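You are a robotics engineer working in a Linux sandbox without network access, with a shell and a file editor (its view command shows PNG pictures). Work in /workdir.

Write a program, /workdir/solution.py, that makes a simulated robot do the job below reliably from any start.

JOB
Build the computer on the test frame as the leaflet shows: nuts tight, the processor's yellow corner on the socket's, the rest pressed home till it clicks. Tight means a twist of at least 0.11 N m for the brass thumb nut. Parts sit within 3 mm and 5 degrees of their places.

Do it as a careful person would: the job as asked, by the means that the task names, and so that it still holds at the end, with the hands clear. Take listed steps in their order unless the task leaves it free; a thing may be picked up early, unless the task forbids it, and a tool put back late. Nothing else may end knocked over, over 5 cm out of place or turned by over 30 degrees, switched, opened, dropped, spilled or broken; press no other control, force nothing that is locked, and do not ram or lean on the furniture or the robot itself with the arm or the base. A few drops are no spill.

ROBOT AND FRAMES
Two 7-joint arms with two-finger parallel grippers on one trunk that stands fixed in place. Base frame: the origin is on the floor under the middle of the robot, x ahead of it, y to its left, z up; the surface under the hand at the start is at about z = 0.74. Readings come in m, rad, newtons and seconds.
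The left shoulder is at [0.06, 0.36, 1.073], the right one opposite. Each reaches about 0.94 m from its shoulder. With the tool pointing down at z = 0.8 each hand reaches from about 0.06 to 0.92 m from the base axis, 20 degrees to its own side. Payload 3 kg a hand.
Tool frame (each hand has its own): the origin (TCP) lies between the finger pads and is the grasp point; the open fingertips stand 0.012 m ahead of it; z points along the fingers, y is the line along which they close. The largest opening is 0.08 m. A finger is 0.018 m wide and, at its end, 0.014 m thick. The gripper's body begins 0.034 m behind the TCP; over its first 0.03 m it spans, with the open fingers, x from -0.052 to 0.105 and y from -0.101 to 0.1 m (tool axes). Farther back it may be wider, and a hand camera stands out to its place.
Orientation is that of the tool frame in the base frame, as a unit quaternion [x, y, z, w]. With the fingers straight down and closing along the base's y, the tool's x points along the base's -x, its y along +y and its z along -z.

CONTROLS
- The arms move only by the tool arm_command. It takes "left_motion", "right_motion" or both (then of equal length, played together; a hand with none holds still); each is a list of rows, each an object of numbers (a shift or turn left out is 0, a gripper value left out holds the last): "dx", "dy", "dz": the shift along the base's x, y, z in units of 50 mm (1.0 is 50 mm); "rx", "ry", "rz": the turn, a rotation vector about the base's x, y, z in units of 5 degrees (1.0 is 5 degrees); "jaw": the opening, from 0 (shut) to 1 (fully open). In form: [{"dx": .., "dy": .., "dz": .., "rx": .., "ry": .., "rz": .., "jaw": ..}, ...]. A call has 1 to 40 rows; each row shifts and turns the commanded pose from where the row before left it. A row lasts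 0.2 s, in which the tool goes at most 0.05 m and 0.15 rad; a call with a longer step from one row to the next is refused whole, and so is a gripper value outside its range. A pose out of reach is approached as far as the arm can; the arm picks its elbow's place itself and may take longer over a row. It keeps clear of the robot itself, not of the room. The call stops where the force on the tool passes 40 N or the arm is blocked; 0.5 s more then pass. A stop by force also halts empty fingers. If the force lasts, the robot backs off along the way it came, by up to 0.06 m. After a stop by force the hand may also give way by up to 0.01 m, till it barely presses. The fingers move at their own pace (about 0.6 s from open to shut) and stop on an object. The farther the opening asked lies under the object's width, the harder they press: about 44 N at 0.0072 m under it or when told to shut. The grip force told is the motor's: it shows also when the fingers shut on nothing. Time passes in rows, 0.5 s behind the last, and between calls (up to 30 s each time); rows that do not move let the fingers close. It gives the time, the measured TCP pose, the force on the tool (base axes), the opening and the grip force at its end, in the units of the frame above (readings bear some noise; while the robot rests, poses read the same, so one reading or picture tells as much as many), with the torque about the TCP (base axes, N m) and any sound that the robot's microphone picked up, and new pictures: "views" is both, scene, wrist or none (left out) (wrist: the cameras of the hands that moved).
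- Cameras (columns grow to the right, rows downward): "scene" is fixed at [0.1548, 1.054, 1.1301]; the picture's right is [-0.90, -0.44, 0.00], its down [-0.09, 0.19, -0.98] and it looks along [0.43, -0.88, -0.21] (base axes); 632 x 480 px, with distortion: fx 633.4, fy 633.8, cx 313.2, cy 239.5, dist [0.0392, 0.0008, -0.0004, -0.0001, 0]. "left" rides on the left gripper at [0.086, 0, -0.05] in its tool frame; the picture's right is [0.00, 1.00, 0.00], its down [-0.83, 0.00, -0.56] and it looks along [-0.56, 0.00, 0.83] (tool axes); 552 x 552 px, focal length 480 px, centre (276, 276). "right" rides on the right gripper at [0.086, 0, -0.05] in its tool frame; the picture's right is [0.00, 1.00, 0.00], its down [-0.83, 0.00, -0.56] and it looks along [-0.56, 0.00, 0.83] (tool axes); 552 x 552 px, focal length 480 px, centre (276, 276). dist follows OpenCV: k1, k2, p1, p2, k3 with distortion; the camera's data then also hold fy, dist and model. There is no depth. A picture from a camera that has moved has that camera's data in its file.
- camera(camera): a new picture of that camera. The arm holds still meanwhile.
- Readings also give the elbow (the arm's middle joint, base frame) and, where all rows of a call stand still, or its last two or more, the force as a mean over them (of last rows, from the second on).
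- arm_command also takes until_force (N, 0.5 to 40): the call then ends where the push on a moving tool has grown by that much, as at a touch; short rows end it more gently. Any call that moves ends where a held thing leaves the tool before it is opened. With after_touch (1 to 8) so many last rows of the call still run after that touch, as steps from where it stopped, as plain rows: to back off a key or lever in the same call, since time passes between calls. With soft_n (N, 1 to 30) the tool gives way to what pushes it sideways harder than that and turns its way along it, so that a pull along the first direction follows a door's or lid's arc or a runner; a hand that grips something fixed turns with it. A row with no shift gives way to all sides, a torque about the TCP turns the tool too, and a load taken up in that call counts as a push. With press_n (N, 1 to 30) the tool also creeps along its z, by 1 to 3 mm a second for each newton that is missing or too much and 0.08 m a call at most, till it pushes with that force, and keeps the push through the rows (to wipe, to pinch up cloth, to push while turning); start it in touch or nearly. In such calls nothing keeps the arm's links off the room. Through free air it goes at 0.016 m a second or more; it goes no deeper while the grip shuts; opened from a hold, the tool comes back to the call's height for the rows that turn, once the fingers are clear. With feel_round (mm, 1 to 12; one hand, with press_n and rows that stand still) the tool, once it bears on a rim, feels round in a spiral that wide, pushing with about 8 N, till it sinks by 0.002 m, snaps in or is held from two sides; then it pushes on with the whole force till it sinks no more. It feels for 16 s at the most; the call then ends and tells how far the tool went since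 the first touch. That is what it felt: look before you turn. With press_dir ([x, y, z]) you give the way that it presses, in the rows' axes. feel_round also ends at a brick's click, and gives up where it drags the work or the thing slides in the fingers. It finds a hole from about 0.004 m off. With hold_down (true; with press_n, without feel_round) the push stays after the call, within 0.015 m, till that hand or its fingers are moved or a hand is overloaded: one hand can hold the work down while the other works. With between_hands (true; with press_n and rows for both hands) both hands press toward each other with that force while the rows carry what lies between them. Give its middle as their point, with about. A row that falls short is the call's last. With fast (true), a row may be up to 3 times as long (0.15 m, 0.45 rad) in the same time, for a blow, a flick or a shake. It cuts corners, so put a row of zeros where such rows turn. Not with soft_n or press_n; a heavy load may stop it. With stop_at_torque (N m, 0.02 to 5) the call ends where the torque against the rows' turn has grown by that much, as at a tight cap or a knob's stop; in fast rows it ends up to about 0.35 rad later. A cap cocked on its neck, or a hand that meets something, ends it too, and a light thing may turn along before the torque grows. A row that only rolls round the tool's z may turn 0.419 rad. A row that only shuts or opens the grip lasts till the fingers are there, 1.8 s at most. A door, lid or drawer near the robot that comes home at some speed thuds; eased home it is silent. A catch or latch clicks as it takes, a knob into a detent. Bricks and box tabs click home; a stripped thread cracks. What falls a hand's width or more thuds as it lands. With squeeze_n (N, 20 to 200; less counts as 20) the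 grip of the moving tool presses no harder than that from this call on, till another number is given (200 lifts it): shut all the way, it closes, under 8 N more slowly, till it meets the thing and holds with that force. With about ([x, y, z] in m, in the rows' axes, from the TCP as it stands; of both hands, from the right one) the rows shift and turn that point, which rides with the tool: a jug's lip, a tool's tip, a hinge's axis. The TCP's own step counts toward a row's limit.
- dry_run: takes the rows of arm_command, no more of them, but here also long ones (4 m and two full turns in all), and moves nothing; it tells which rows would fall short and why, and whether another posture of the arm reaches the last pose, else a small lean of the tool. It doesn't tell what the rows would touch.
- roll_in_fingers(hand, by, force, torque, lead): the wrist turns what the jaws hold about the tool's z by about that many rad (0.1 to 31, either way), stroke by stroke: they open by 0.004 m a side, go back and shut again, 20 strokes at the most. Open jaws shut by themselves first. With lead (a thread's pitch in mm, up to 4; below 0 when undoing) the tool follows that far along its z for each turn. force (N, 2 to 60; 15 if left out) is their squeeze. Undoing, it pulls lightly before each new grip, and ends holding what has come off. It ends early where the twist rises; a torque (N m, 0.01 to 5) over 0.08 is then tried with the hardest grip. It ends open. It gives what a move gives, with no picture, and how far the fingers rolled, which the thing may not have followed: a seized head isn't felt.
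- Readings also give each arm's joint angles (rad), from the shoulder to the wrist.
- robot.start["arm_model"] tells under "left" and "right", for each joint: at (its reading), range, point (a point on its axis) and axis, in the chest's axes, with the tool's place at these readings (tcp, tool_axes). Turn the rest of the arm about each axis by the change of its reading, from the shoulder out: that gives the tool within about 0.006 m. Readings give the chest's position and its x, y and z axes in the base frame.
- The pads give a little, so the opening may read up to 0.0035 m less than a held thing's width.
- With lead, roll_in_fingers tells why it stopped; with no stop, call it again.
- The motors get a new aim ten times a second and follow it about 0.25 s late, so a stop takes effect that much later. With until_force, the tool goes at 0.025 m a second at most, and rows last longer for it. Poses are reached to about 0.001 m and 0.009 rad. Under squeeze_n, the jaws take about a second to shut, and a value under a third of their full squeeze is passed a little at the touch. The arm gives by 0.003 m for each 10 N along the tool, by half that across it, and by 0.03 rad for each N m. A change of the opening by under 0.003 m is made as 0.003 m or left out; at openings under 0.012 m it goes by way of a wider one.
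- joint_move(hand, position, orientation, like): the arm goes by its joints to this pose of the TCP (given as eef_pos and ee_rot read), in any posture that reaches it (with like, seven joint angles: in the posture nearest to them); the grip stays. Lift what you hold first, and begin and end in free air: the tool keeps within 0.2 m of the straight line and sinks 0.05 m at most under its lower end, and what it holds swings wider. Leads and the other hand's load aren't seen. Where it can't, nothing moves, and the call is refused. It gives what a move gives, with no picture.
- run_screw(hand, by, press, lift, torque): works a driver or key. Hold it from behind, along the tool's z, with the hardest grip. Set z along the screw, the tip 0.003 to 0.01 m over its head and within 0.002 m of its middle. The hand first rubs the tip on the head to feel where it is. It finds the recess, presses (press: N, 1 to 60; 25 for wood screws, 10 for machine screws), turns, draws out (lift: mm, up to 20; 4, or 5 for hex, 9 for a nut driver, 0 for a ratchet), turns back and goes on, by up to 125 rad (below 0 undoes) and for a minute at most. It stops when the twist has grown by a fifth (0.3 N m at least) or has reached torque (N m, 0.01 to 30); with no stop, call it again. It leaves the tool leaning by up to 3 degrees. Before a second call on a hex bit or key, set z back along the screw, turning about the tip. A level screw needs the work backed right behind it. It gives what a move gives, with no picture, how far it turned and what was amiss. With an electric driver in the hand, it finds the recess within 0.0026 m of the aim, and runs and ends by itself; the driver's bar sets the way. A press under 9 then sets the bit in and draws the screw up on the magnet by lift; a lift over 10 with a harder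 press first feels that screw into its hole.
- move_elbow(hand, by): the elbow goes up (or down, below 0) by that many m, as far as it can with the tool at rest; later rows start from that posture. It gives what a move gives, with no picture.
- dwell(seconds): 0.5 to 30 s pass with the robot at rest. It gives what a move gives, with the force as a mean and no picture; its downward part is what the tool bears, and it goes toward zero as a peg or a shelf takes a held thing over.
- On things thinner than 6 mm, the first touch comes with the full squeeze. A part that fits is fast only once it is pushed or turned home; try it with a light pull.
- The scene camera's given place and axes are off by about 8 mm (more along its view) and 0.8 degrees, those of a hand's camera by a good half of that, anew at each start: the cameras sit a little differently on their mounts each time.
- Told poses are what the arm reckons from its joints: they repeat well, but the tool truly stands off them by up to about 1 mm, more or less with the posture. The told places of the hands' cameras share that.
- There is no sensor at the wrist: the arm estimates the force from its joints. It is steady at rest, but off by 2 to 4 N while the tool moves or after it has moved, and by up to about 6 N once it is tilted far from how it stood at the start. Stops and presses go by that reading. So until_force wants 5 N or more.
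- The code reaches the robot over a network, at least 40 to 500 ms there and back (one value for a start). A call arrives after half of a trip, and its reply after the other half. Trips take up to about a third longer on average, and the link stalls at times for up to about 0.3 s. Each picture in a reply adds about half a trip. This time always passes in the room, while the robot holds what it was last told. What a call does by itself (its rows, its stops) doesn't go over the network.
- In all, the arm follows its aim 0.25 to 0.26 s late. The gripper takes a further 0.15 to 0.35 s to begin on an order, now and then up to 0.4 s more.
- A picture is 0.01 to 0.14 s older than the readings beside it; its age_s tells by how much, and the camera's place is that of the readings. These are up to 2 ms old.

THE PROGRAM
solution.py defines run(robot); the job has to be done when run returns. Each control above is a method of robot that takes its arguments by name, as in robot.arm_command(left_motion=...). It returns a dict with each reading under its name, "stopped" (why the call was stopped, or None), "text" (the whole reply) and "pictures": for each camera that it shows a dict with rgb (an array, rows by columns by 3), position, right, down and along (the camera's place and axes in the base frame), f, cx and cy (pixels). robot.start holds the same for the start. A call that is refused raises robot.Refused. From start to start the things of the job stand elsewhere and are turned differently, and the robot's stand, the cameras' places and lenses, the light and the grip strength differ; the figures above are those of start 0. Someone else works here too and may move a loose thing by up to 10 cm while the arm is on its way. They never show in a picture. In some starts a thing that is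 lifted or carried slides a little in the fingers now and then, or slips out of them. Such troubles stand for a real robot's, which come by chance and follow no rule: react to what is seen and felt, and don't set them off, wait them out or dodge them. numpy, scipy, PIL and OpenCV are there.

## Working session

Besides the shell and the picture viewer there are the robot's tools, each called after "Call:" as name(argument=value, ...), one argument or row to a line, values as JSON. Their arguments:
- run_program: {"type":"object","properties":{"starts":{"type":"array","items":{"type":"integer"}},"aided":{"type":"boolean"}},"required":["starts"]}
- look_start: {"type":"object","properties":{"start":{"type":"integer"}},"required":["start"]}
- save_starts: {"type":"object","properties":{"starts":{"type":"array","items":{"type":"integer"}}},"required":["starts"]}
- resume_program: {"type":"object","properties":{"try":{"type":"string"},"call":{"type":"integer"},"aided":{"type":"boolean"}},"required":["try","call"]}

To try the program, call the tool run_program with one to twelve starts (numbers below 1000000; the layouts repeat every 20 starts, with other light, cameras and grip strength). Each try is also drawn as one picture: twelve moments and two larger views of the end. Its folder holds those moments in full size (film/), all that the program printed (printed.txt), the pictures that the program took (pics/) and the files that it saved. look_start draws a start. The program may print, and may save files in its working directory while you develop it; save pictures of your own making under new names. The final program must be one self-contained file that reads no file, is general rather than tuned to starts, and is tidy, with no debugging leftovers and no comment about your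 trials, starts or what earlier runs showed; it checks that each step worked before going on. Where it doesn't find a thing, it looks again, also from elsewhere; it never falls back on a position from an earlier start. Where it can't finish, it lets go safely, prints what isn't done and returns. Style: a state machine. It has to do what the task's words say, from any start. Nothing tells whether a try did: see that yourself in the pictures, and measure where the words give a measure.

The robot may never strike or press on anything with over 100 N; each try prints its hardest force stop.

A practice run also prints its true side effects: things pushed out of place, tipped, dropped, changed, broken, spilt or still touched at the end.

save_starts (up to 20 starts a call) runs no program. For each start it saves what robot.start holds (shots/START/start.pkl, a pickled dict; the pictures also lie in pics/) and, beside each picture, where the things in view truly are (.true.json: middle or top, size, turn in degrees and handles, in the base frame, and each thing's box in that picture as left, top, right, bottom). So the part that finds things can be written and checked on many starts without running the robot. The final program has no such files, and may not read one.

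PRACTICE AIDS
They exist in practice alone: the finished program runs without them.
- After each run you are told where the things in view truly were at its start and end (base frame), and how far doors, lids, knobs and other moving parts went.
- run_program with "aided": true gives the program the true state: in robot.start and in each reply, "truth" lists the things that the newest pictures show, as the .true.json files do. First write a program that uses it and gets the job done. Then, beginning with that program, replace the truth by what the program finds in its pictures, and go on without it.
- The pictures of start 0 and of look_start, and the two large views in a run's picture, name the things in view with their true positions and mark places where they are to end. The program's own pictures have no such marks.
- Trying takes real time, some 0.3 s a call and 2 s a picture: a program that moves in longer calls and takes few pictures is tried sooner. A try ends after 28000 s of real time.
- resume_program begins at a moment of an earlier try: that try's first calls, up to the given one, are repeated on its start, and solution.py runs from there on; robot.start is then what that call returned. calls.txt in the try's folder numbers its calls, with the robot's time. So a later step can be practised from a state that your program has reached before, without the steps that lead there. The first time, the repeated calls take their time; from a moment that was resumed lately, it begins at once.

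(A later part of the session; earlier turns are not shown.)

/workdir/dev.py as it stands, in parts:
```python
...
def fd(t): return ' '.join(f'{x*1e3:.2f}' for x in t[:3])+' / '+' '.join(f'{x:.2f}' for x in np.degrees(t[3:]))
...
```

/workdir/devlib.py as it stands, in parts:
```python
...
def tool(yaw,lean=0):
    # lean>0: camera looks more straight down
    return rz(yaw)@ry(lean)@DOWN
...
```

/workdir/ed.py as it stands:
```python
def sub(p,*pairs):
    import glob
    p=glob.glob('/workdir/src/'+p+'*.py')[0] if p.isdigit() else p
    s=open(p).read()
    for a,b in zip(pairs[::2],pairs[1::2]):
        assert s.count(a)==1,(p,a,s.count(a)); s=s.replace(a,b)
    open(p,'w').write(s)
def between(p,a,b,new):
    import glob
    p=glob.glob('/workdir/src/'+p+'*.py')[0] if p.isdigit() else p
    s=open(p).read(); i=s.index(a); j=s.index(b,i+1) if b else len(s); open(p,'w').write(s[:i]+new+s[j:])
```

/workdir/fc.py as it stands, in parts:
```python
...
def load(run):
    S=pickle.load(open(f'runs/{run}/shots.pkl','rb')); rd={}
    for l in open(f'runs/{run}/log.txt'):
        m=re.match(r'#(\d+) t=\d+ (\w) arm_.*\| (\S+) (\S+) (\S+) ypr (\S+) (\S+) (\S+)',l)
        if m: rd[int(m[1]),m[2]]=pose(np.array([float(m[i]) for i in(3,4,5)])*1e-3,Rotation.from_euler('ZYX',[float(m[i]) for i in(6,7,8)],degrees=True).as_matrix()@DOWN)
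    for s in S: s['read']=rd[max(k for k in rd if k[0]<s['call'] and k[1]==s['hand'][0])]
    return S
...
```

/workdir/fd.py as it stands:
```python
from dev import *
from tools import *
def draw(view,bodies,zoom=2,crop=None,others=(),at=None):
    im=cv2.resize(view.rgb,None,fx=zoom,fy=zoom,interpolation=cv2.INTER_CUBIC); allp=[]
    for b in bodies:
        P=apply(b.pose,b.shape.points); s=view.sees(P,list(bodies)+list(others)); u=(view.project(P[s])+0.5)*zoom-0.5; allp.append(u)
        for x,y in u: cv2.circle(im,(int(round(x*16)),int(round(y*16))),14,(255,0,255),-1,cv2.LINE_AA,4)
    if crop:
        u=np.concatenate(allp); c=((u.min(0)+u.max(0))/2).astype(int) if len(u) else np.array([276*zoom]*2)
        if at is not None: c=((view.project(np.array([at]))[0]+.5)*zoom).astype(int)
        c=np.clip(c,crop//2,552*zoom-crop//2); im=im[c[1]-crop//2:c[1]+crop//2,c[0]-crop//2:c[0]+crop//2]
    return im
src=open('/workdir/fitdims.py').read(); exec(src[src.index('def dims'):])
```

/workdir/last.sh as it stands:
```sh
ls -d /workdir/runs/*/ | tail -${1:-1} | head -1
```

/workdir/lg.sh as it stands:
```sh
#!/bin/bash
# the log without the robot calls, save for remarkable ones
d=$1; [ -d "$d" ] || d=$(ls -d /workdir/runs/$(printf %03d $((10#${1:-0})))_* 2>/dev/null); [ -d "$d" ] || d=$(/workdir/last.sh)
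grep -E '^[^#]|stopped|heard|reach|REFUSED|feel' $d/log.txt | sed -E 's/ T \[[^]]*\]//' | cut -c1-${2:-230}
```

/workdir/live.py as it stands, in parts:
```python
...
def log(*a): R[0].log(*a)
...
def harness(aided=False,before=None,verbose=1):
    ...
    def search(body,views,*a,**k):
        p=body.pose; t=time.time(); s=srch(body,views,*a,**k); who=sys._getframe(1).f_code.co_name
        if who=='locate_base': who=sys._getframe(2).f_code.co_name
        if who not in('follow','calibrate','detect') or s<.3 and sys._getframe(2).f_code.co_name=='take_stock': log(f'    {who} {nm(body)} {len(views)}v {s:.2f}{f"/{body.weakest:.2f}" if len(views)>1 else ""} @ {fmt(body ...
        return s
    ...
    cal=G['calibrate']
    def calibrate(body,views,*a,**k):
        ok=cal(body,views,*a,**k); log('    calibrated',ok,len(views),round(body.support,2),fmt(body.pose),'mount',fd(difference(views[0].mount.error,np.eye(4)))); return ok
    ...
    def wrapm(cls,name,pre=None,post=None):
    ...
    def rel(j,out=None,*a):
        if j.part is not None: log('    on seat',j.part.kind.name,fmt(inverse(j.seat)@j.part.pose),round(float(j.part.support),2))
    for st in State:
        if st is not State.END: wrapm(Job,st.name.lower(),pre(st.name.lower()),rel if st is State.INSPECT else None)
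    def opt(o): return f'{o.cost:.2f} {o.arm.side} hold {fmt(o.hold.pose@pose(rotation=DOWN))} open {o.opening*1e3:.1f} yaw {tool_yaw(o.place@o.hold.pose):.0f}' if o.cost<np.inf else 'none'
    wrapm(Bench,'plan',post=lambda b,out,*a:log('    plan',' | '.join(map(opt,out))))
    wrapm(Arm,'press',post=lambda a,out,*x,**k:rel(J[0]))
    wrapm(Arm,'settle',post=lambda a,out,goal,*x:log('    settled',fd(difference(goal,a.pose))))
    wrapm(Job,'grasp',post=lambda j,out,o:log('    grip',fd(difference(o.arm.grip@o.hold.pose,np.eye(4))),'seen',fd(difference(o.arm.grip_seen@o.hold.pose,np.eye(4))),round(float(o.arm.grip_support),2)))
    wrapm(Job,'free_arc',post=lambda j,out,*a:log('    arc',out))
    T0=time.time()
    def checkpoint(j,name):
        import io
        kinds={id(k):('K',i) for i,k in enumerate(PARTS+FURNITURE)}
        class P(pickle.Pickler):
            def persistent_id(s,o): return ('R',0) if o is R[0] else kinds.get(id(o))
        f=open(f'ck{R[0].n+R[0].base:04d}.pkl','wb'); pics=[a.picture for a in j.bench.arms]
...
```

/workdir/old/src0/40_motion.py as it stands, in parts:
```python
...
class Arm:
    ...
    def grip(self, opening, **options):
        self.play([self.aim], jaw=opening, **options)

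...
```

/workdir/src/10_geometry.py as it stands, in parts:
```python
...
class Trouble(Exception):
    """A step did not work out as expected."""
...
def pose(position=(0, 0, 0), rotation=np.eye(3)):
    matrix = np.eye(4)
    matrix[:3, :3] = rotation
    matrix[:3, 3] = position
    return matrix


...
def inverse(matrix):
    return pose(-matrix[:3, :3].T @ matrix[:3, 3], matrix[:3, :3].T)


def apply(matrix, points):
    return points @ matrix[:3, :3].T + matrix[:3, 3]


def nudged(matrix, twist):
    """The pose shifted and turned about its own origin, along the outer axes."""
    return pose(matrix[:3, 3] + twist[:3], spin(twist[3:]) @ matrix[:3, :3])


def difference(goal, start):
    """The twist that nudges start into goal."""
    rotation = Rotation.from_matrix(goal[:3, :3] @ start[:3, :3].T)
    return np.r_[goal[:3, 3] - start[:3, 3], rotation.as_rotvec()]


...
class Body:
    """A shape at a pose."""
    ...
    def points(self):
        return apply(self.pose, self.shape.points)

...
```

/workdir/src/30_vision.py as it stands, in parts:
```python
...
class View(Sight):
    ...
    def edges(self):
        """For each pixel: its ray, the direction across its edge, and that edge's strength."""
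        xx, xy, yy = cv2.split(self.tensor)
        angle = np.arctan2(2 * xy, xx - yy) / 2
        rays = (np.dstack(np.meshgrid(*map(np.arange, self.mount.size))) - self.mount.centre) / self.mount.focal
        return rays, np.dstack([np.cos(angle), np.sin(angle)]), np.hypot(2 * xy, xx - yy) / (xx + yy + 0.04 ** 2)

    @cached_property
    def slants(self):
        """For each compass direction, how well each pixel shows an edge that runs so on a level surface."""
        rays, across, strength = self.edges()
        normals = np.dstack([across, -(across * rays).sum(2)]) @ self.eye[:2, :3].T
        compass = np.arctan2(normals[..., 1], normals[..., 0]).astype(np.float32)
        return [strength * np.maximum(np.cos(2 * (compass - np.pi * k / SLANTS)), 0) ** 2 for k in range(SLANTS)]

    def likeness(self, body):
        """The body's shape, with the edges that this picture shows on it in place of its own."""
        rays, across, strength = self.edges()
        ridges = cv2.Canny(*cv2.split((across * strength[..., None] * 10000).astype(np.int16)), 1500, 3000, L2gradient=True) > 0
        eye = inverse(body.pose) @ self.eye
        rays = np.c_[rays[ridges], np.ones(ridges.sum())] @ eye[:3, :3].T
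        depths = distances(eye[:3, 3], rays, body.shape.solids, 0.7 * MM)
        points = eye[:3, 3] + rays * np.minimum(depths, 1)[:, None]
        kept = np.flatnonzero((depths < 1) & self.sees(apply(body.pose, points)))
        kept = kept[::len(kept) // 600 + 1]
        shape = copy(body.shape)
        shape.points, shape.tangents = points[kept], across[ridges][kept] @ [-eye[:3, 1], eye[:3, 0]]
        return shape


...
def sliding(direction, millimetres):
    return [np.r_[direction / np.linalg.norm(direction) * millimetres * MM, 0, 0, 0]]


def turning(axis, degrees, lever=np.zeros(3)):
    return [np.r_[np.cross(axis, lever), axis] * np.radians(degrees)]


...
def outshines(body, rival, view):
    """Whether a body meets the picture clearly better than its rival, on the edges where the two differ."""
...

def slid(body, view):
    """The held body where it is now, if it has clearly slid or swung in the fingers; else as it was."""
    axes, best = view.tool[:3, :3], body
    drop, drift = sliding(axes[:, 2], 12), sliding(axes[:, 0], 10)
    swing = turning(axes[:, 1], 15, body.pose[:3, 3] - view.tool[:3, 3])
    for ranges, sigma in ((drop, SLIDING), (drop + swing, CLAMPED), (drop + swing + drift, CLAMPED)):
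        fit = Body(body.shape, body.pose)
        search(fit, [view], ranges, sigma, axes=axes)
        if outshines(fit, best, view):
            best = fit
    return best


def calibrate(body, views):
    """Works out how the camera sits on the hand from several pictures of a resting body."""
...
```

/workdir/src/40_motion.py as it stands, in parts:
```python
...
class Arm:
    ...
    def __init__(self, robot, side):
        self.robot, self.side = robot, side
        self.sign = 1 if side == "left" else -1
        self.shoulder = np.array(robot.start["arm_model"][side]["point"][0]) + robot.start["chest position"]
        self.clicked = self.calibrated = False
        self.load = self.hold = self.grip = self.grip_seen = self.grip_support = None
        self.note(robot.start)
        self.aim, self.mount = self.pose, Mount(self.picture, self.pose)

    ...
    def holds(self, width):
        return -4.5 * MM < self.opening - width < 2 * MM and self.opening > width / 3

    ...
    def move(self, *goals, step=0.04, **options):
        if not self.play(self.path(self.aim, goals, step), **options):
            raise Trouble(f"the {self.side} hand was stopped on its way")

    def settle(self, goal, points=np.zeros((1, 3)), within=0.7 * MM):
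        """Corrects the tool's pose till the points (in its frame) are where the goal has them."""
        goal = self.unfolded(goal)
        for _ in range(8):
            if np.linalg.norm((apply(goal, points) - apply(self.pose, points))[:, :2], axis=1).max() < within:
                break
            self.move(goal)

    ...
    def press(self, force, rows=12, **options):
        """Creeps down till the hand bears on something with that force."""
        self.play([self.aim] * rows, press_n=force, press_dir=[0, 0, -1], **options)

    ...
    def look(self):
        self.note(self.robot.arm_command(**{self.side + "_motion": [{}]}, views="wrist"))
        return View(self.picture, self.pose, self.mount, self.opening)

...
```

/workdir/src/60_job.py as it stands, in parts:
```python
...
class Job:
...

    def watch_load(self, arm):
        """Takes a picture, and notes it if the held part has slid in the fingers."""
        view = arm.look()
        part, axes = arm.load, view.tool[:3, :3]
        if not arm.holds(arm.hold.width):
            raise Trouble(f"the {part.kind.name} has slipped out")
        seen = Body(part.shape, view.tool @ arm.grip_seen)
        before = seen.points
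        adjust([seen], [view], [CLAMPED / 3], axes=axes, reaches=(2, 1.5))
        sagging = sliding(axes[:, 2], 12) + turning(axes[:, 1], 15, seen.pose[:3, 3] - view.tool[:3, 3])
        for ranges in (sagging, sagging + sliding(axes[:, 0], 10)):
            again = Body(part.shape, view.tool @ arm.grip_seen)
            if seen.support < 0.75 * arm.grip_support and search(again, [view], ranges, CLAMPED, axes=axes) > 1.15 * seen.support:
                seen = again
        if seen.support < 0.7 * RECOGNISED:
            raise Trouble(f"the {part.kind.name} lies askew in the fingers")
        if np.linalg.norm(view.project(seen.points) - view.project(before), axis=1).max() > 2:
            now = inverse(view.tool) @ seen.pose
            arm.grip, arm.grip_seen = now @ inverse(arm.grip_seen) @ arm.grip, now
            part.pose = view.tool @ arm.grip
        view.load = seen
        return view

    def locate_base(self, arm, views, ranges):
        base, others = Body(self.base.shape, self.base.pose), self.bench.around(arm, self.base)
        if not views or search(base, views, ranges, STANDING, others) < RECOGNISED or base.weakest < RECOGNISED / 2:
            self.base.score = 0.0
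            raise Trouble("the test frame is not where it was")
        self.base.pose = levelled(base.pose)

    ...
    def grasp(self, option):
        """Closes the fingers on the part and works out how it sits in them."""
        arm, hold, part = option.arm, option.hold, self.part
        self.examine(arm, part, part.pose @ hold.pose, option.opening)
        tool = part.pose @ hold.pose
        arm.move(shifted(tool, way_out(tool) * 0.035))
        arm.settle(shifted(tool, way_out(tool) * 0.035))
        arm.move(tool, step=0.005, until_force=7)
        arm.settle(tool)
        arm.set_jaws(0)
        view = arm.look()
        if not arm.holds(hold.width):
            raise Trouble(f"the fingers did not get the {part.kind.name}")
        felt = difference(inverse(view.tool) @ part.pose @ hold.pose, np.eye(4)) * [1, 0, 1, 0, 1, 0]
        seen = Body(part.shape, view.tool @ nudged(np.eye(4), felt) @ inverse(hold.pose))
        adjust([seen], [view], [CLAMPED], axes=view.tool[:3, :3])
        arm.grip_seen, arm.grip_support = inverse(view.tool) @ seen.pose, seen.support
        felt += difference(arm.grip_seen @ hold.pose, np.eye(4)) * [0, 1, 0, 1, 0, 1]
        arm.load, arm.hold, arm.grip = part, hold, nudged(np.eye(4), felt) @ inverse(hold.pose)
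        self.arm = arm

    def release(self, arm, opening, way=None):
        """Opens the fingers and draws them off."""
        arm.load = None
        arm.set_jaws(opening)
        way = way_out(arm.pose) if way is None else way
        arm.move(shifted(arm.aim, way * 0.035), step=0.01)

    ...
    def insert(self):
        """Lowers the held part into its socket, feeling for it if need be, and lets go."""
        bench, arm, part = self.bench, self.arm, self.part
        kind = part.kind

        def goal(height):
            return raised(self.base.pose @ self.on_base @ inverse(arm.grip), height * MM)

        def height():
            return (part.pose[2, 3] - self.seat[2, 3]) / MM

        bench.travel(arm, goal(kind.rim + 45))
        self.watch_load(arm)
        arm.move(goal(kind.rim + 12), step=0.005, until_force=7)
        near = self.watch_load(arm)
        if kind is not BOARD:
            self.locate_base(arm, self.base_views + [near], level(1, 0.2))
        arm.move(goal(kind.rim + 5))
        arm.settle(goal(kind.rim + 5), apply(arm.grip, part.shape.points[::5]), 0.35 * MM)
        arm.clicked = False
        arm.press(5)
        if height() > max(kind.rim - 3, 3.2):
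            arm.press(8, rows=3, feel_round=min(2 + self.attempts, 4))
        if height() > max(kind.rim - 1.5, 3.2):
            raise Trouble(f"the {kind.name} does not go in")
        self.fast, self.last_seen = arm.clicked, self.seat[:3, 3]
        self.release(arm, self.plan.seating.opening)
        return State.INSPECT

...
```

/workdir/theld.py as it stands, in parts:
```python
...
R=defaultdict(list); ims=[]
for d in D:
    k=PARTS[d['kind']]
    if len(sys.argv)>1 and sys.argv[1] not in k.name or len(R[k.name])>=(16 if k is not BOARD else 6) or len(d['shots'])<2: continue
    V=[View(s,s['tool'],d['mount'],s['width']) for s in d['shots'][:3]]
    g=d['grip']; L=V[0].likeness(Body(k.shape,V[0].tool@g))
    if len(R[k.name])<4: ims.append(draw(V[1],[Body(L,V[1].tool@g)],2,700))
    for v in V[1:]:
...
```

View /workdir/m.png

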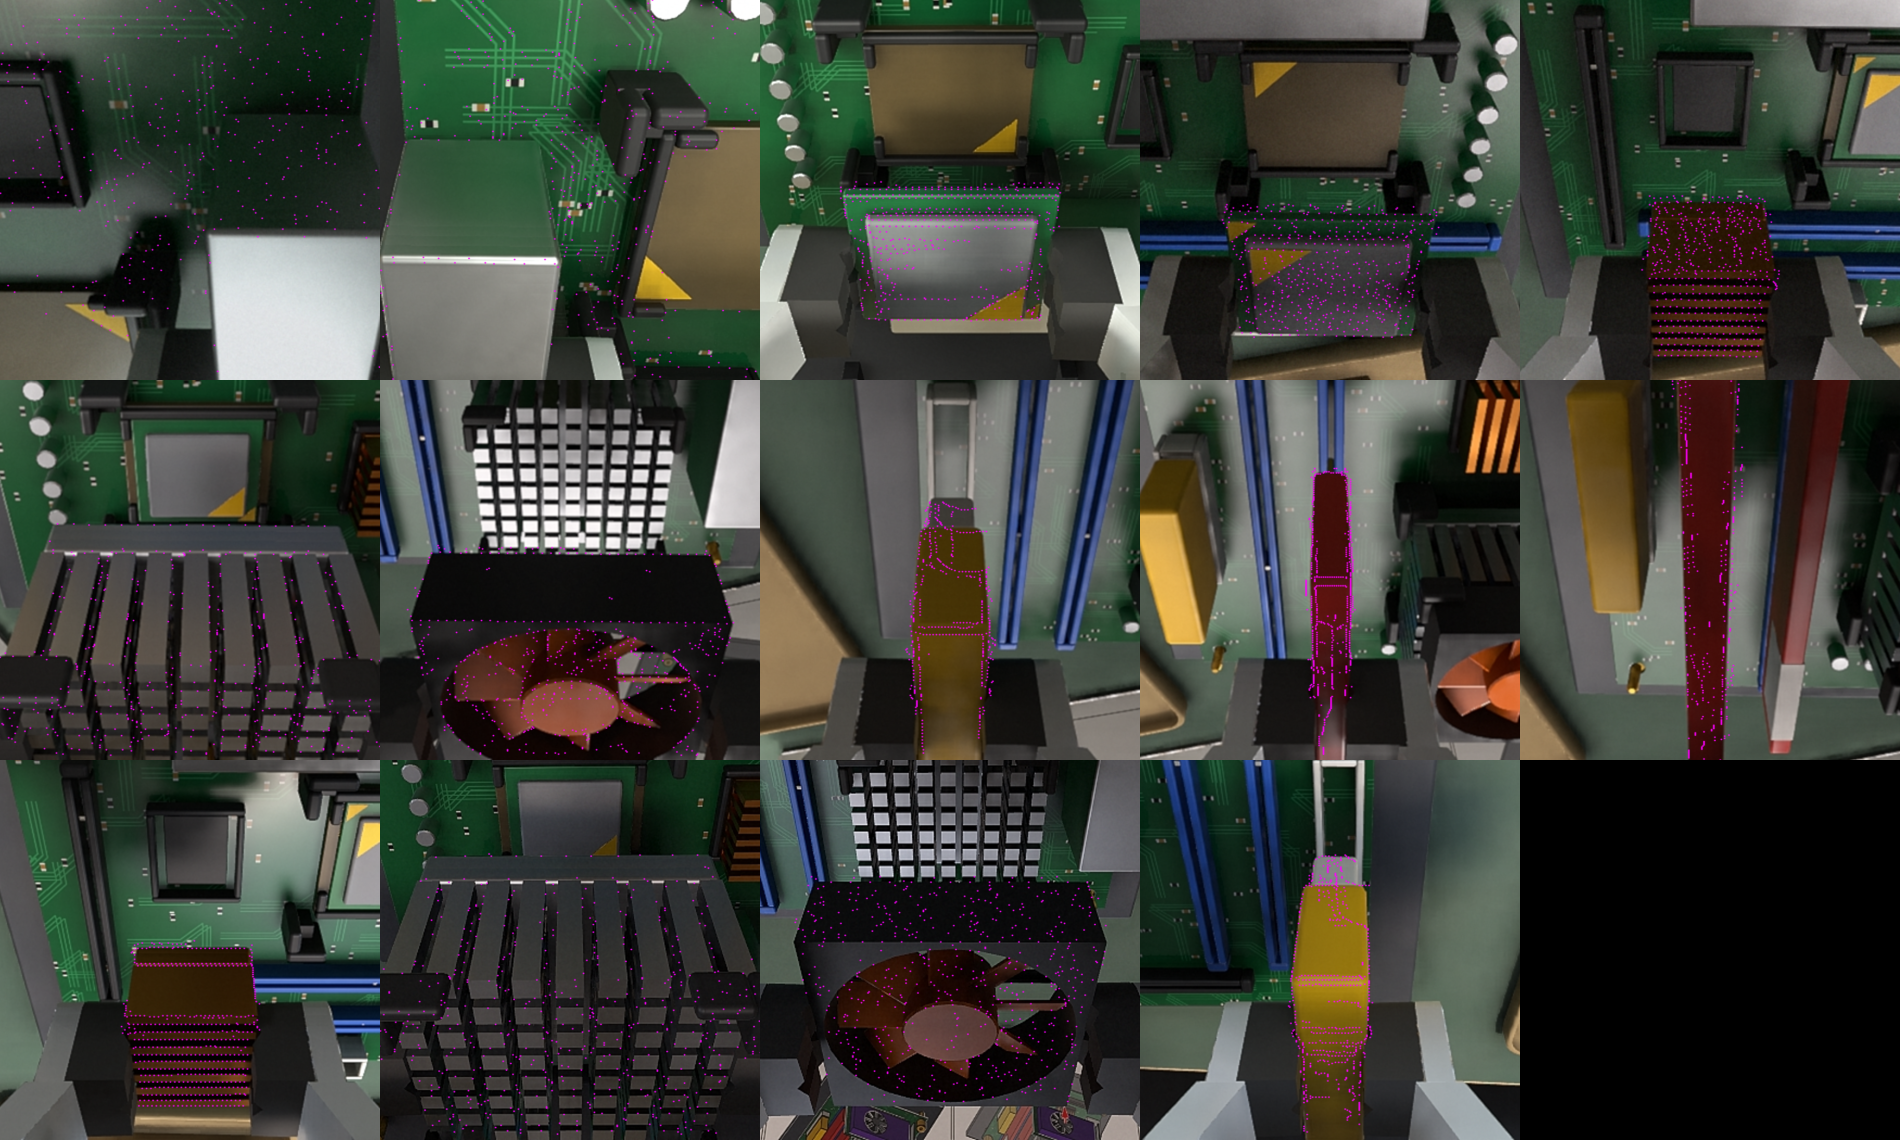

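```bash
cd /workdir && cat > e.py <<'E'
from ed import *
sub('30','''        return rays, np.dstack([np.cos(angle), np.sin(angle)]), np.hypot(2 * xy, xx - yy) / (xx + yy + 0.04 ** 2)
''','''        return rays, np.dstack([np.cos(angle), np.sin(angle)]), np.sqrt(np.hypot(2 * xy, xx - yy))
''','''        return [strength * np.maximum(''','''        strength = strength ** 2 / (self.tensor[..., 0] + self.tensor[..., 2] + 0.04 ** 2)
        return [strength * np.maximum(''','1500, 3000','400, 700','// 600 + 1','// 400 + 1')
E
python3 e.py; sed -i 's/>=(16 if k is not BOARD else 6)/>=(8 if k is MEMORY else 4)/; s/for d in D:/for d in D[::-1]:/; s/\[:3\]\]$/[:2]]/; s/len(R\[k.name\])<4: ims/len(R[k.name])<2: ims/' theld.py; time OMP_NUM_THREADS=1 python3 theld.py
```

```text
FALSE? power module 30 36 -0.01 0.18 -0.30 / 0.06 0.01 0.15
FALSE? memory module 29 34 0.10 0.06 -0.13 / -0.01 -0.04 -0.15
FALSE? memory module 29 30 0.07 -0.03 -0.13 / 0.03 -0.01 0.18
FALSE? memory module 29 27 -0.00 -0.02 0.22 / -0.03 -0.00 -0.11
memory module 8 false 3.0 time 3.6 sup 0.15 0.31 n 284.0 med [0.03 0.26 1.75 3.71] max [ 0.1   3.    2.78 10.49]
power module 4 false 1.0 time 1.3 sup 0.15 0.3 n 293.0 med [0.03 0.21 0.42 0.49] max [0.39 1.26 2.99 4.29]
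fan 4 false 0.0 time 0.8 sup 0.49 0.58 n 379.0 med [0.03 0.02 0.12 0.1 ] max [0.06 0.05 0.18 0.12]
heat sink 4 false 0.0 time 2.0 sup 0.4 0.59 n 385.0 med [0.02 0.03 0.06 0.03] max [0.12 0.08 0.21 0.05]
chipset cooler 4 false 0.0 time 0.5 sup 0.67 0.74 n 385.0 med [0.02 0.02 0.19 0.12] max [0.04 0.02 0.22 0.16]
processor 4 false 0.0 time 0.7 sup 0.26 0.46 n 343.0 med [0.02 0.07 0.18 0.14] max [0.07 0.2  0.24 0.22]
mainboard 4 false 0.0 time 1.9 sup 0.36 0.4 n 391.0 med [0.05 0.09 0.09 0.15] max [0.07 0.14 0.16 0.59]
real	3m38.986s
user	3m57.828s
sys	0m5.852s
```

```bash
cd /workdir && cat > e.py <<'E'
from ed import *
between('30','def slid(','def calibrate(','''def slid(body, view):
    """The held body where it is now, if it has clearly slid or swung in the fingers; else where it was."""
    axes, best = view.tool[:3, :3], Body(body.shape, body.pose)
    drop, drift = sliding(axes[:, 2], 12), sliding(axes[:, 0], 8)
    swing = turning(axes[:, 1], 15, body.pose[:3, 3] - view.tool[:3, 3])
    for ranges, sigma in ((drop, SLIDING), (drop + swing, CLAMPED), (drop + drift, CLAMPED)):
        fit = Body(body.shape, body.pose)
        best.support = max(best.support, search(fit, [view], ranges, sigma, axes=axes))
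        if outshines(fit, best, view):
            best = fit
    return best


''')
sub('40','self.load = self.hold = self.grip = self.grip_seen = self.grip_support = None','self.load = self.hold = self.grip = self.likeness = None')
between('60','    def watch_load(','    def locate_base(','''    def watch_load(self, arm):
        """Takes a picture, and notes it if the held part has slid in the fingers."""
        view, part = arm.look(), arm.load
        if not arm.holds(arm.hold.width):
            raise Trouble(f"the {part.kind.name} has slipped out")
        view.load = slid(Body(arm.likeness, part.pose), view)
        if view.load.support < RECOGNISED / 3:
            raise Trouble(f"the {part.kind.name} lies askew in the fingers")
        part.pose, arm.grip = view.load.pose, inverse(view.tool) @ view.load.pose
        return view

''')
between('60','        arm.grip_seen, arm.grip_support =','    def release(','''        felt += difference(inverse(view.tool) @ seen.pose @ hold.pose, np.eye(4)) * [0, 1, 0, 1, 0, 1]
        arm.load, arm.hold, arm.grip = part, hold, nudged(np.eye(4), felt) @ inverse(hold.pose)
        part.pose = view.tool @ arm.grip
        arm.likeness, self.arm = view.likeness(part), arm

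''')
between('60','        arm.move(goal(kind.rim + 5))','        if height() > max(kind.rim - 1.5','''        hover, force = (kind.rim + 8, 16) if kind in SLOTTED else (kind.rim + 5, 8)
        arm.move(goal(hover))
        arm.settle(goal(hover), apply(arm.grip, part.shape.points[::5]), 0.35 * MM)
        arm.clicked = False
        arm.press(5)
        if kind in SLOTTED and height() < kind.rim + 2:
            arm.press(force)
        if height() > max(kind.rim - 3, 3.2) and not arm.clicked:
            arm.press(force, rows=3, feel_round=min(2 + self.attempts, 4))
''')
sub('60','''        if height() > max(kind.rim - 1.5, 3.2):''','''        if height() > max(kind.rim - 1.5, 3.2) and not arm.clicked:''',
'arm.move(goal(kind.rim + 12), step','arm.move(goal(kind.rim + 14), step')
sub('live.py',''','seen',fd(difference(o.arm.grip_seen@o.hold.pose,np.eye(4))),round(float(o.arm.grip_support),2)))''',''',len(o.arm.likeness.points)))
    wrapm(Job,'watch_load',post=lambda j,out,a:log('    held',fd(difference(a.grip@a.hold.pose,np.eye(4))),round(float(out.load.support),2)))''',
"who not in('follow','calibrate','detect')","who not in('follow','calibrate','detect','slid')")
E
python3 e.py; python3 -c "import live"; cat solution.py
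```

```text
import sys; sys.path.insert(0,'/workdir')
import live
from dev import *
def before(j): j.todo=[t for t in j.todo if t[0] is not NUT]
run=live.harness(aided=False,before=before)
```

Call:
run_program(
  starts=[33,34,35,36],
)

```text
start 33: the program ran to its end; ended at 591 s after 258 calls; force stops 0; side effects: none; picture: runs/033_start33/film.png
truly, at the start (base frame, m): test frame middle [0.394, -0.174, 0.758], turned -92.0 degrees; mainboard middle [0.364, 0.092, 0.77], turned -92.0 degrees; processor middle [0.303, -0.465, 0.755], turned -91.0 degrees; brass thumb nut middle [0.496, 0.178, 0.752], turned -92.0 degrees; brass thumb nut middle [0.495, 0.123, 0.752], turned -92.0 degrees; brass thumb nut middle [0.493, 0.068, 0.752], turned -92.0 degrees; brass thumb nut middle [0.491, 0.013, 0.752], turned -92.0 degrees; processor heat sink middle [0.303, -0.54, 0.762], turned -91.0 degrees; processor fan middle [0.393, -0.541, 0.751], turned -91.0 degrees; copper chipset cooler middle [0.471, -0.372, 0.752], turned -91.0 degrees; yellow power module middle [0.404, -0.441, 0.75], turned 88.0 degrees; red memory module middle [0.341, -0.361, 0.761], turned -91.0 degrees; red memory module middle [0.34, -0.401, 0.761], turned -91.0 degrees; purple graphics card middle [0.497, -0.503, 0.78], turned -91.0 degrees; beige component tray middle [0.394, -0.456, 0.749], turned -91.0 degrees; computer leaflet middle [0.699, -0.173, 0.873], turned -92.0 degrees
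truly, at the end (base frame, m): test frame middle [0.394, -0.174, 0.758], turned -92.0 degrees; mainboard middle [0.394, -0.173, 0.781], turned -91.0 degrees; brass thumb nut middle [0.496, 0.178, 0.752], turned -92.0 degrees; brass thumb nut middle [0.495, 0.123, 0.752], turned -92.0 degrees; brass thumb nut middle [0.493, 0.068, 0.752], turned -92.0 degrees; brass thumb nut middle [0.491, 0.013, 0.752], turned -92.0 degrees; processor heat sink middle [0.417, -0.154, 0.792], turned -91.0 degrees; processor fan middle [0.393, -0.541, 0.751], turned -91.0 degrees; copper chipset cooler middle [0.359, -0.153, 0.775], turned 89.0 degrees; yellow power module middle [0.404, -0.441, 0.75], turned 85.0 degrees; red memory module middle [0.341, -0.361, 0.761], turned -91.0 degrees; red memory module middle [0.34, -0.401, 0.761], turned -91.0 degrees; purple graphics card middle [0.497, -0.503, 0.78], turned -91.0 degrees; beige component tray middle [0.394, -0.456, 0.749], turned -91.0 degrees; black mainboard tray middle [0.394, 0.111, 0.746], turned -92.0 degrees
Not done: fan, power module, memory module, memory module, graphics card. Last trouble: no hand can get at the fan.

start 34: the program ran to its end; ended at 972 s after 511 calls; force stops 0; side effects: none; picture: runs/033_start34/film.png
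truly, at the start (base frame, m): test frame middle [0.391, -0.12, 0.758], turned 172.0 degrees; mainboard middle [0.329, 0.149, 0.77], turned -137.0 degrees; processor middle [0.309, -0.404, 0.755], turned -89.0 degrees; brass thumb nut middle [0.487, 0.266, 0.752], turned -87.0 degrees; brass thumb nut middle [0.49, 0.212, 0.752], turned -87.0 degrees; brass thumb nut middle [0.493, 0.157, 0.752], turned -87.0 degrees; brass thumb nut middle [0.497, 0.102, 0.752], turned -87.0 degrees; processor heat sink middle [0.312, -0.479, 0.762], turned -89.0 degrees; processor fan middle [0.402, -0.478, 0.751], turned -89.0 degrees; copper chipset cooler middle [0.474, -0.306, 0.752], turned -89.0 degrees; yellow power module middle [0.395, -0.403, 0.761], turned -89.0 degrees; red memory module middle [0.343, -0.299, 0.761], turned -89.0 degrees; red memory module middle [0.344, -0.339, 0.761], turned -89.0 degrees; purple graphics card middle [0.504, -0.436, 0.78], turned -89.0 degrees; black mainboard tray middle [0.391, 0.191, 0.746], turned -87.0 degrees; computer leaflet middle [0.672, -0.1, 0.873], turned -91.0 degrees
truly, at the end (base frame, m): test frame middle [0.391, -0.12, 0.758], turned 172.0 degrees; mainboard middle [0.391, -0.121, 0.781], turned -98.0 degrees; brass thumb nut middle [0.487, 0.266, 0.752], turned -87.0 degrees; brass thumb nut middle [0.49, 0.212, 0.752], turned -87.0 degrees; brass thumb nut middle [0.493, 0.157, 0.752], turned -87.0 degrees; brass thumb nut middle [0.497, 0.102, 0.752], turned -87.0 degrees; processor heat sink middle [0.416, -0.104, 0.792], turned -8.0 degrees; processor fan middle [0.416, -0.104, 0.812], turned -98.0 degrees; copper chipset cooler middle [0.359, -0.095, 0.775], turned 81.0 degrees; yellow power module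 middle [0.38, -0.194, 0.784], turned -98.0 degrees; red memory module middle [0.399, -0.153, 0.783], turned -98.0 degrees; red memory module middle [0.395, -0.175, 0.783], turned -98.0 degrees; purple graphics card middle [0.32, -0.106, 0.803], turned -99.0 degrees; black mainboard tray middle [0.391, 0.191, 0.746], turned -87.0 degrees; beige component tray middle [0.4, -0.392, 0.749], turned -89.0 degrees
The computer is built.

start 35: the program ran to its end; ended at 1146 s after 562 calls; force stops 2, the hardest at 40 N; side effects: none; picture: runs/033_start35/film.png
truly, at the start (base frame, m): test frame middle [0.456, -0.113, 0.758], turned -92.0 degrees; mainboard middle [0.412, 0.142, 0.77], turned -83.0 degrees; processor middle [0.352, -0.428, 0.755], turned -94.0 degrees; brass thumb nut middle [0.53, 0.247, 0.752], turned -83.0 degrees; brass thumb nut middle [0.537, 0.193, 0.752], turned -83.0 degrees; brass thumb nut middle [0.544, 0.138, 0.752], turned -83.0 degrees; brass thumb nut middle [0.55, 0.084, 0.752], turned -83.0 degrees; processor heat sink middle [0.347, -0.503, 0.762], turned -94.0 degrees; processor fan middle [0.437, -0.51, 0.751], turned -94.0 degrees; copper chipset cooler middle [0.525, -0.346, 0.752], turned -94.0 degrees; yellow power module middle [0.398, -0.408, 0.75], turned -75.0 degrees; red memory module middle [0.396, -0.326, 0.761], turned -94.0 degrees; red memory module middle [0.393, -0.366, 0.761], turned -94.0 degrees; purple graphics card middle [0.543, -0.478, 0.78], turned -94.0 degrees; black mainboard tray middle [0.44, 0.166, 0.746], turned -83.0 degrees; beige component tray middle [0.443, -0.425, 0.749], turned -94.0 degrees
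truly, at the end (base frame, m): test frame middle [0.456, -0.113, 0.758], turned -92.0 degrees; mainboard middle [0.457, -0.112, 0.781], turned -92.0 degrees; brass thumb nut middle [0.53, 0.247, 0.752], turned -83.0 degrees; brass thumb nut middle [0.537, 0.193, 0.752], turned -83.0 degrees; brass thumb nut middle [0.544, 0.138, 0.752], turned -83.0 degrees; processor heat sink middle [0.479, -0.093, 0.792], turned -92.0 degrees; processor fan middle [0.479, -0.093, 0.812], turned -2.0 degrees; copper chipset cooler middle [0.421, -0.091, 0.775], turned -92.0 degrees; yellow power module middle [0.455, -0.187, 0.784], turned -91.0 degrees; red memory module middle [0.468, -0.143, 0.784], turned -92.0 degrees; red memory module middle [0.468, -0.166, 0.784], turned -91.0 degrees; purple graphics card middle [0.384, -0.107, 0.803], turned -92.0 degrees; beige component tray middle [0.443, -0.425, 0.749], turned -94.0 degrees; black mainboard tray middle [0.44, 0.166, 0.746], turned -83.0 degrees
The computer is built.

start 36: the program ran to its end; ended at 1446 s after 685 calls; force stops 2, the hardest at 40 N; side effects: none; picture: runs/033_start36/film.png
truly, at the start (base frame, m): test frame middle [0.639, -0.02, 0.758], turned 172.0 degrees; mainboard middle [0.608, 0.249, 0.77], turned -92.0 degrees; processor middle [0.55, -0.306, 0.755], turned -87.0 degrees; brass thumb nut middle [0.741, 0.334, 0.752], turned -92.0 degrees; brass thumb nut middle [0.739, 0.279, 0.752], turned -92.0 degrees; brass thumb nut middle [0.737, 0.224, 0.752], turned -92.0 degrees; brass thumb nut middle [0.735, 0.169, 0.752], turned -92.0 degrees; processor heat sink middle [0.555, -0.38, 0.762], turned -87.0 degrees; processor fan middle [0.645, -0.376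, 0.751], turned -87.0 degrees; copper chipset cooler middle [0.711, -0.202, 0.752], turned -87.0 degrees; yellow power module middle [0.676, -0.254, 0.75], turned 9.0 degrees; red memory module middle [0.58, -0.199, 0.761], turned -87.0 degrees; red memory module middle [0.583, -0.239, 0.761], turned -87.0 degrees; purple graphics card middle [0.746, -0.33, 0.78], turned -87.0 degrees; beige component tray middle [0.64, -0.291, 0.749], turned -87.0 degrees; black mainboard tray middle [0.638, 0.267, 0.746], turned -92.0 degrees
truly, at the end (base frame, m): test frame middle [0.639, -0.02, 0.758], turned 172.0 degrees; mainboard middle [0.64, -0.019, 0.781], turned -98.0 degrees; brass thumb nut middle [0.741, 0.334, 0.752], turned -92.0 degrees; brass thumb nut middle [0.739, 0.279, 0.752], turned -92.0 degrees; brass thumb nut middle [0.737, 0.224, 0.752], turned -92.0 degrees; processor heat sink middle [0.664, -0.002, 0.792], turned -98.0 degrees; processor fan middle [0.664, -0.002, 0.812], turned -98.0 degrees; copper chipset cooler middle [0.607, 0.006, 0.775], turned 82.0 degrees; yellow power module middle [0.63, -0.093, 0.784], turned -97.0 degrees; red memory module middle [0.648, -0.05, 0.784], turned -98.0 degrees; red memory module middle [0.645, -0.073, 0.783], turned -98.0 degrees; purple graphics card middle [0.568, -0.006, 0.803], turned -98.0 degrees; black mainboard tray middle [0.638, 0.267, 0.746], turned -92.0 degrees; beige component tray middle [0.64, -0.291, 0.749], turned -87.0 degrees
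The computer is built.
```

```bash
cd /workdir; cat > tr.sh <<'E'
#!/bin/bash
# troubles of a batch, with the lines before them
for d in /workdir/runs/$(printf %03d $1)_start${2:-*}; do echo "##### $d"; /workdir/lg.sh $d ${W:-190} | grep -v "settled\|follow\|detect\|elbow\|move by" | grep -B${3:-3} "TROUBLE\|Traceback\|REFUSED\|passed its limit\|set_aside\|^END" | grep -v '^--'; done
E
chmod +x tr.sh; ./tr.sh 33
```

```text
##### /workdir/runs/033_start33
== find:fan try 0 real 542 call 240
== pick:fan try 0 real 549 call 244
    plan none | none | none
!! TROUBLE pick no hand can get at the fan
== find:fan try 1 real 549 call 244
== pick:fan try 1 real 553 call 247
    plan none | none | none
!! TROUBLE pick no hand can get at the fan
== find:fan try 2 real 553 call 247
== pick:fan try 2 real 557 call 249
    plan none | none | none
!! TROUBLE pick no hand can get at the fan
== find:fan try 3 real 557 call 249
== pick:fan try 3 real 560 call 251
    plan none | none | none
!! TROUBLE pick no hand can get at the fan
== find:fan try 4 real 560 call 251
== pick:fan try 4 real 563 call 253
    plan none | none | none
!! TROUBLE pick no hand can get at the fan
== find:fan try 5 real 563 call 253
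== pick:fan try 5 real 567 call 255
    plan none | none | none
!! TROUBLE pick no hand can get at the fan
== find:fan try 6 real 567 call 255
== pick:fan try 6 real 570 call 257
    plan none | none | none
!! TROUBLE pick no hand can get at the fan
== recover:fan try 7 real 570 call 257
== finish:fan try 7 real 570 call 257
END real 572
##### /workdir/runs/033_start34
    examine heat sink 1v 0.32 @ 312.76 -480.38 745.71 / -89.07 -0.49 0.01 d 1.19 -0.61 1.71 / -0.24 -0.05 0.02 0.5s
    examine heat sink 2v 0.29/0.09 @ 311.99 -479.79 744.37 / -89.08 -0.42 -0.03 d -0.77 0.59 -1.34 / 0.07 0.04 -0.01 0.0s
    examine heat sink 2v 0.27/0.08 @ 312.01 -479.77 744.41 / -89.04 -0.40 -0.04 d 0.02 0.02 0.04 / 0.02 0.01 0.04 0.1s
!! TROUBLE pick the heat sink is not where it was
    on seat graphics card -0.04 -0.87 0.53 / 0.09 0.03 -0.45 0.3
== choose:graphics card try 0 real 1008 call 509
== finish: try 0 real 1008 call 509
END real 1012
##### /workdir/runs/033_start35
    examine power module 2v 0.53/0.52 @ 404.23 -423.66 749.04 / 79.91 89.70 -29.85 d 0.18 0.29 0.07 / 0.06 0.01 -0.08 0.1s
    examine power module 2v 0.51/0.46 @ 404.45 -423.58 748.85 / 111.03 89.72 1.45 d 0.22 0.08 -0.18 / -0.04 0.15 -0.17 0.2s
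    grip 0.06 -0.11 -0.03 / -0.13 -0.20 0.01 358
== set_aside:processor try 0 real 248 call 110
    inspect base 2v 0.53/0.51 @ 455.72 -113.14 765.39 / -91.37 0.11 0.01 d 0.07 0.01 -0.04 / 0.11 -0.01 -0.03 0.2s
    on seat chipset cooler 0.15 0.03 0.98 / -0.07 0.02 -0.20 0.84
== push:chipset cooler try 0 real 415 call 185
#196 t=417 r arm_ motion=2 views=none | 420.8 -92.2 795.3 ypr 88.5 -0.1 0.1 F [1.4, 0.1, 0.4] w 9.9/1 heard: snap stopped in row 2 (right hand): the force on the tool passed its limit at 40 
    inspect base 2v 0.61/0.59 @ 455.89 -113.02 765.33 / -91.39 0.11 -0.02 d 0.45 -0.03 -0.15 / 0.11 0.02 0.10 0.1s
    on seat heat sink 0.07 0.25 1.22 / -0.13 0.09 0.14 0.58
== push:heat sink try 0 real 511 call 240
#252 t=512 r arm_ motion=2 views=none | 478.0 -93.8 816.2 ypr 88.7 0.1 0.1 F [-0.2, -1.2, 4.0] w 0.0/24 heard: snap stopped in row 2 (right hand): the force on the tool passed its limit at 4
    examine fan 2v 0.85/0.84 @ 436.50 -509.61 743.56 / -94.40 -0.07 0.24 d -0.24 0.04 0.01 / -0.03 -0.01 -0.02 0.1s
    examine fan 2v 0.85/0.84 @ 436.50 -509.61 743.56 / -94.40 -0.09 0.24 d -0.00 -0.00 0.00 / -0.01 -0.00 -0.00 0.1s
#271 t=554 r arm_ motion=8 _force=7 | 436.4 -509.5 763.8 ypr -4.4 -0.2 -0.3 F [-0.1, 0.3, 0.6] w 62.4/0 stopped in row 8 (right hand): the force on the tool changed by as much as was asked; 
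!! TROUBLE pick the right hand was stopped on its way
    examine fan 2v 0.82/0.81 @ 436.35 -509.69 743.69 / -94.32 -0.01 0.08 d 0.12 -0.05 0.11 / 0.01 0.02 0.01 0.1s
    examine fan 2v 0.83/0.80 @ 436.35 -509.69 743.68 / -94.31 0.00 0.08 d 0.00 0.00 -0.00 / 0.01 0.00 0.01 0.1s
#288 t=589 r arm_ motion=8 _force=7 | 436.4 -509.5 763.8 ypr -4.1 -0.1 -0.3 F [1.5, 1.4, 0.9] w 61.9/0 stopped in row 8 (right hand): the force on the tool changed by as much as was asked; t
!! TROUBLE pick the right hand was stopped on its way
    examine memory module 2v 0.60/0.59 @ 466.34 -166.77 768.01 / -90.55 -0.28 -1.47 d -0.10 0.50 -0.53 / 0.24 0.02 0.17 0.1s
    examine memory module 2v 0.61/0.60 @ 466.34 -166.66 768.03 / -90.55 -0.05 -1.46 d 0.01 0.10 0.02 / 0.23 -0.01 -0.00 0.1s
    inspect base 2v 0.47/0.44 @ 456.16 -112.17 765.21 / -91.51 0.20 0.01 d -0.37 0.24 -0.09 / 0.20 -0.01 -0.05 0.1s
!! TROUBLE inspect the memory module sits too high
    on seat graphics card 0.55 -0.53 0.64 / -0.66 -0.24 -0.40 0.38
== choose:graphics card try 0 real 1197 call 561
== finish: try 0 real 1197 call 561
END real 1200
##### /workdir/runs/033_start36
    inspect base 2v 0.61/0.58 @ 639.38 -19.63 764.64 / -98.06 0.08 -0.05 d -0.61 -0.29 0.12 / 0.09 0.04 -0.05 0.2s
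    on seat heat sink 1.63 -0.23 2.35 / 0.21 -0.79 -0.51 0.43
== push:heat sink try 0 real 505 call 215
#231 t=485 r arm_ motion=2 views=none | 664.4 -3.4 816.5 ypr 82.3 0.1 0.1 F [2.5, -0.3, 3.7] w 6.0/0 heard: snap stopped in row 2 (right hand): the force on the tool passed its limit at 40 N
    inspect base 2v 0.50/0.50 @ 639.91 -20.32 764.24 / -98.11 0.01 0.11 d 0.05 -0.82 -0.15 / -0.00 -0.11 -0.18 0.1s
    on seat fan -0.32 -0.40 1.74 / -0.61 -0.21 0.23 0.67
== push:fan try 0 real 623 call 276
#291 t=602 r arm_ motion=2 views=none | 666.2 -2.7 831.6 ypr -7.3 0.0 0.0 F [-0.3, 0.1, 1.4] w 0.0/0 heard: snap stopped in row 2 (right hand): the force on the tool passed its limit at 40 N
    examine memory module 2v 0.39/0.29 @ 653.09 -52.67 767.17 / -97.20 0.06 0.53 d -2.79 -1.16 3.41 / -0.20 -0.13 -0.11 0.1s
    examine memory module 2v 0.35/0.31 @ 652.54 -52.70 766.89 / -97.34 0.08 0.66 d -0.55 -0.03 -0.28 / 0.00 -0.13 -0.14 0.1s
    inspect base 2v 0.46/0.37 @ 640.38 -20.45 764.45 / -97.76 0.01 0.02 d 0.12 0.15 -0.45 / 0.01 -0.03 0.10 0.2s
!! TROUBLE inspect the memory module sits askew
    examine memory module 2v 0.40/0.28 @ 643.49 -74.44 767.97 / -97.71 -0.14 0.31 d -0.70 -0.56 1.02 / -0.11 -0.26 -0.18 0.1s
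    examine memory module 2v 0.47/0.43 @ 647.47 -75.17 768.17 / -97.79 -0.23 0.57 d 3.97 -0.72 0.20 / -0.12 -0.24 -0.08 0.1s
    inspect base 2v 0.48/0.44 @ 640.65 -18.46 764.53 / -97.74 0.03 0.04 d 0.62 1.83 -0.11 / 0.03 -0.04 0.01 0.1s
!! TROUBLE inspect the memory module sits askew
== recover:memory module try 1 real 1039 call 465
!! TROUBLE recover the test frame is not to be found
== recover:memory module try 2 real 1095 call 495
!! TROUBLE recover the test frame is not to be found
== recover:memory module try 3 real 1156 call 523
!! TROUBLE recover the test frame is not to be found
    examine memory module 2v 0.45/0.37 @ 647.16 -73.02 769.13 / -97.83 0.81 1.68 d -1.64 -0.62 2.31 / -0.04 -0.16 -0.11 0.1s
    examine memory module 2v 0.50/0.43 @ 646.58 -73.08 769.15 / -97.94 0.78 1.96 d -0.58 -0.06 0.03 / -0.07 -0.28 -0.12 0.1s
#580 t=1227 l arm_ motion=8 _force=7 | 599.3 -67.6 812.9 ypr -7.8 -1.9 0.4 F [1.3, 1.4, -0.5] w 10.9/0 stopped in row 6 (left hand): the force on the tool changed by as much as was asked; th
!! TROUBLE pick the left hand was stopped on its way
    examine graphics card 2v 0.36/0.35 @ 568.88 -3.60 763.45 / -97.74 0.20 -0.29 d 0.17 0.19 -0.90 / -0.05 0.13 0.17 0.1s
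    examine graphics card 2v 0.38/0.35 @ 568.79 -3.92 763.56 / -97.72 0.26 -0.32 d -0.09 -0.32 0.11 / 0.07 0.03 0.02 0.2s
    inspect base 2v 0.56/0.52 @ 640.18 -19.10 764.69 / -97.89 -0.00 0.03 d 0.38 0.20 0.28 / -0.01 -0.03 -0.12 0.1s
!! TROUBLE inspect the graphics card sits askew
    on seat graphics card 1.50 -0.30 -1.35 / 0.01 -0.01 -0.04 0.32
== choose:graphics card try 1 real 1504 call 684
== finish: try 0 real 1504 call 684
END real 1508
```

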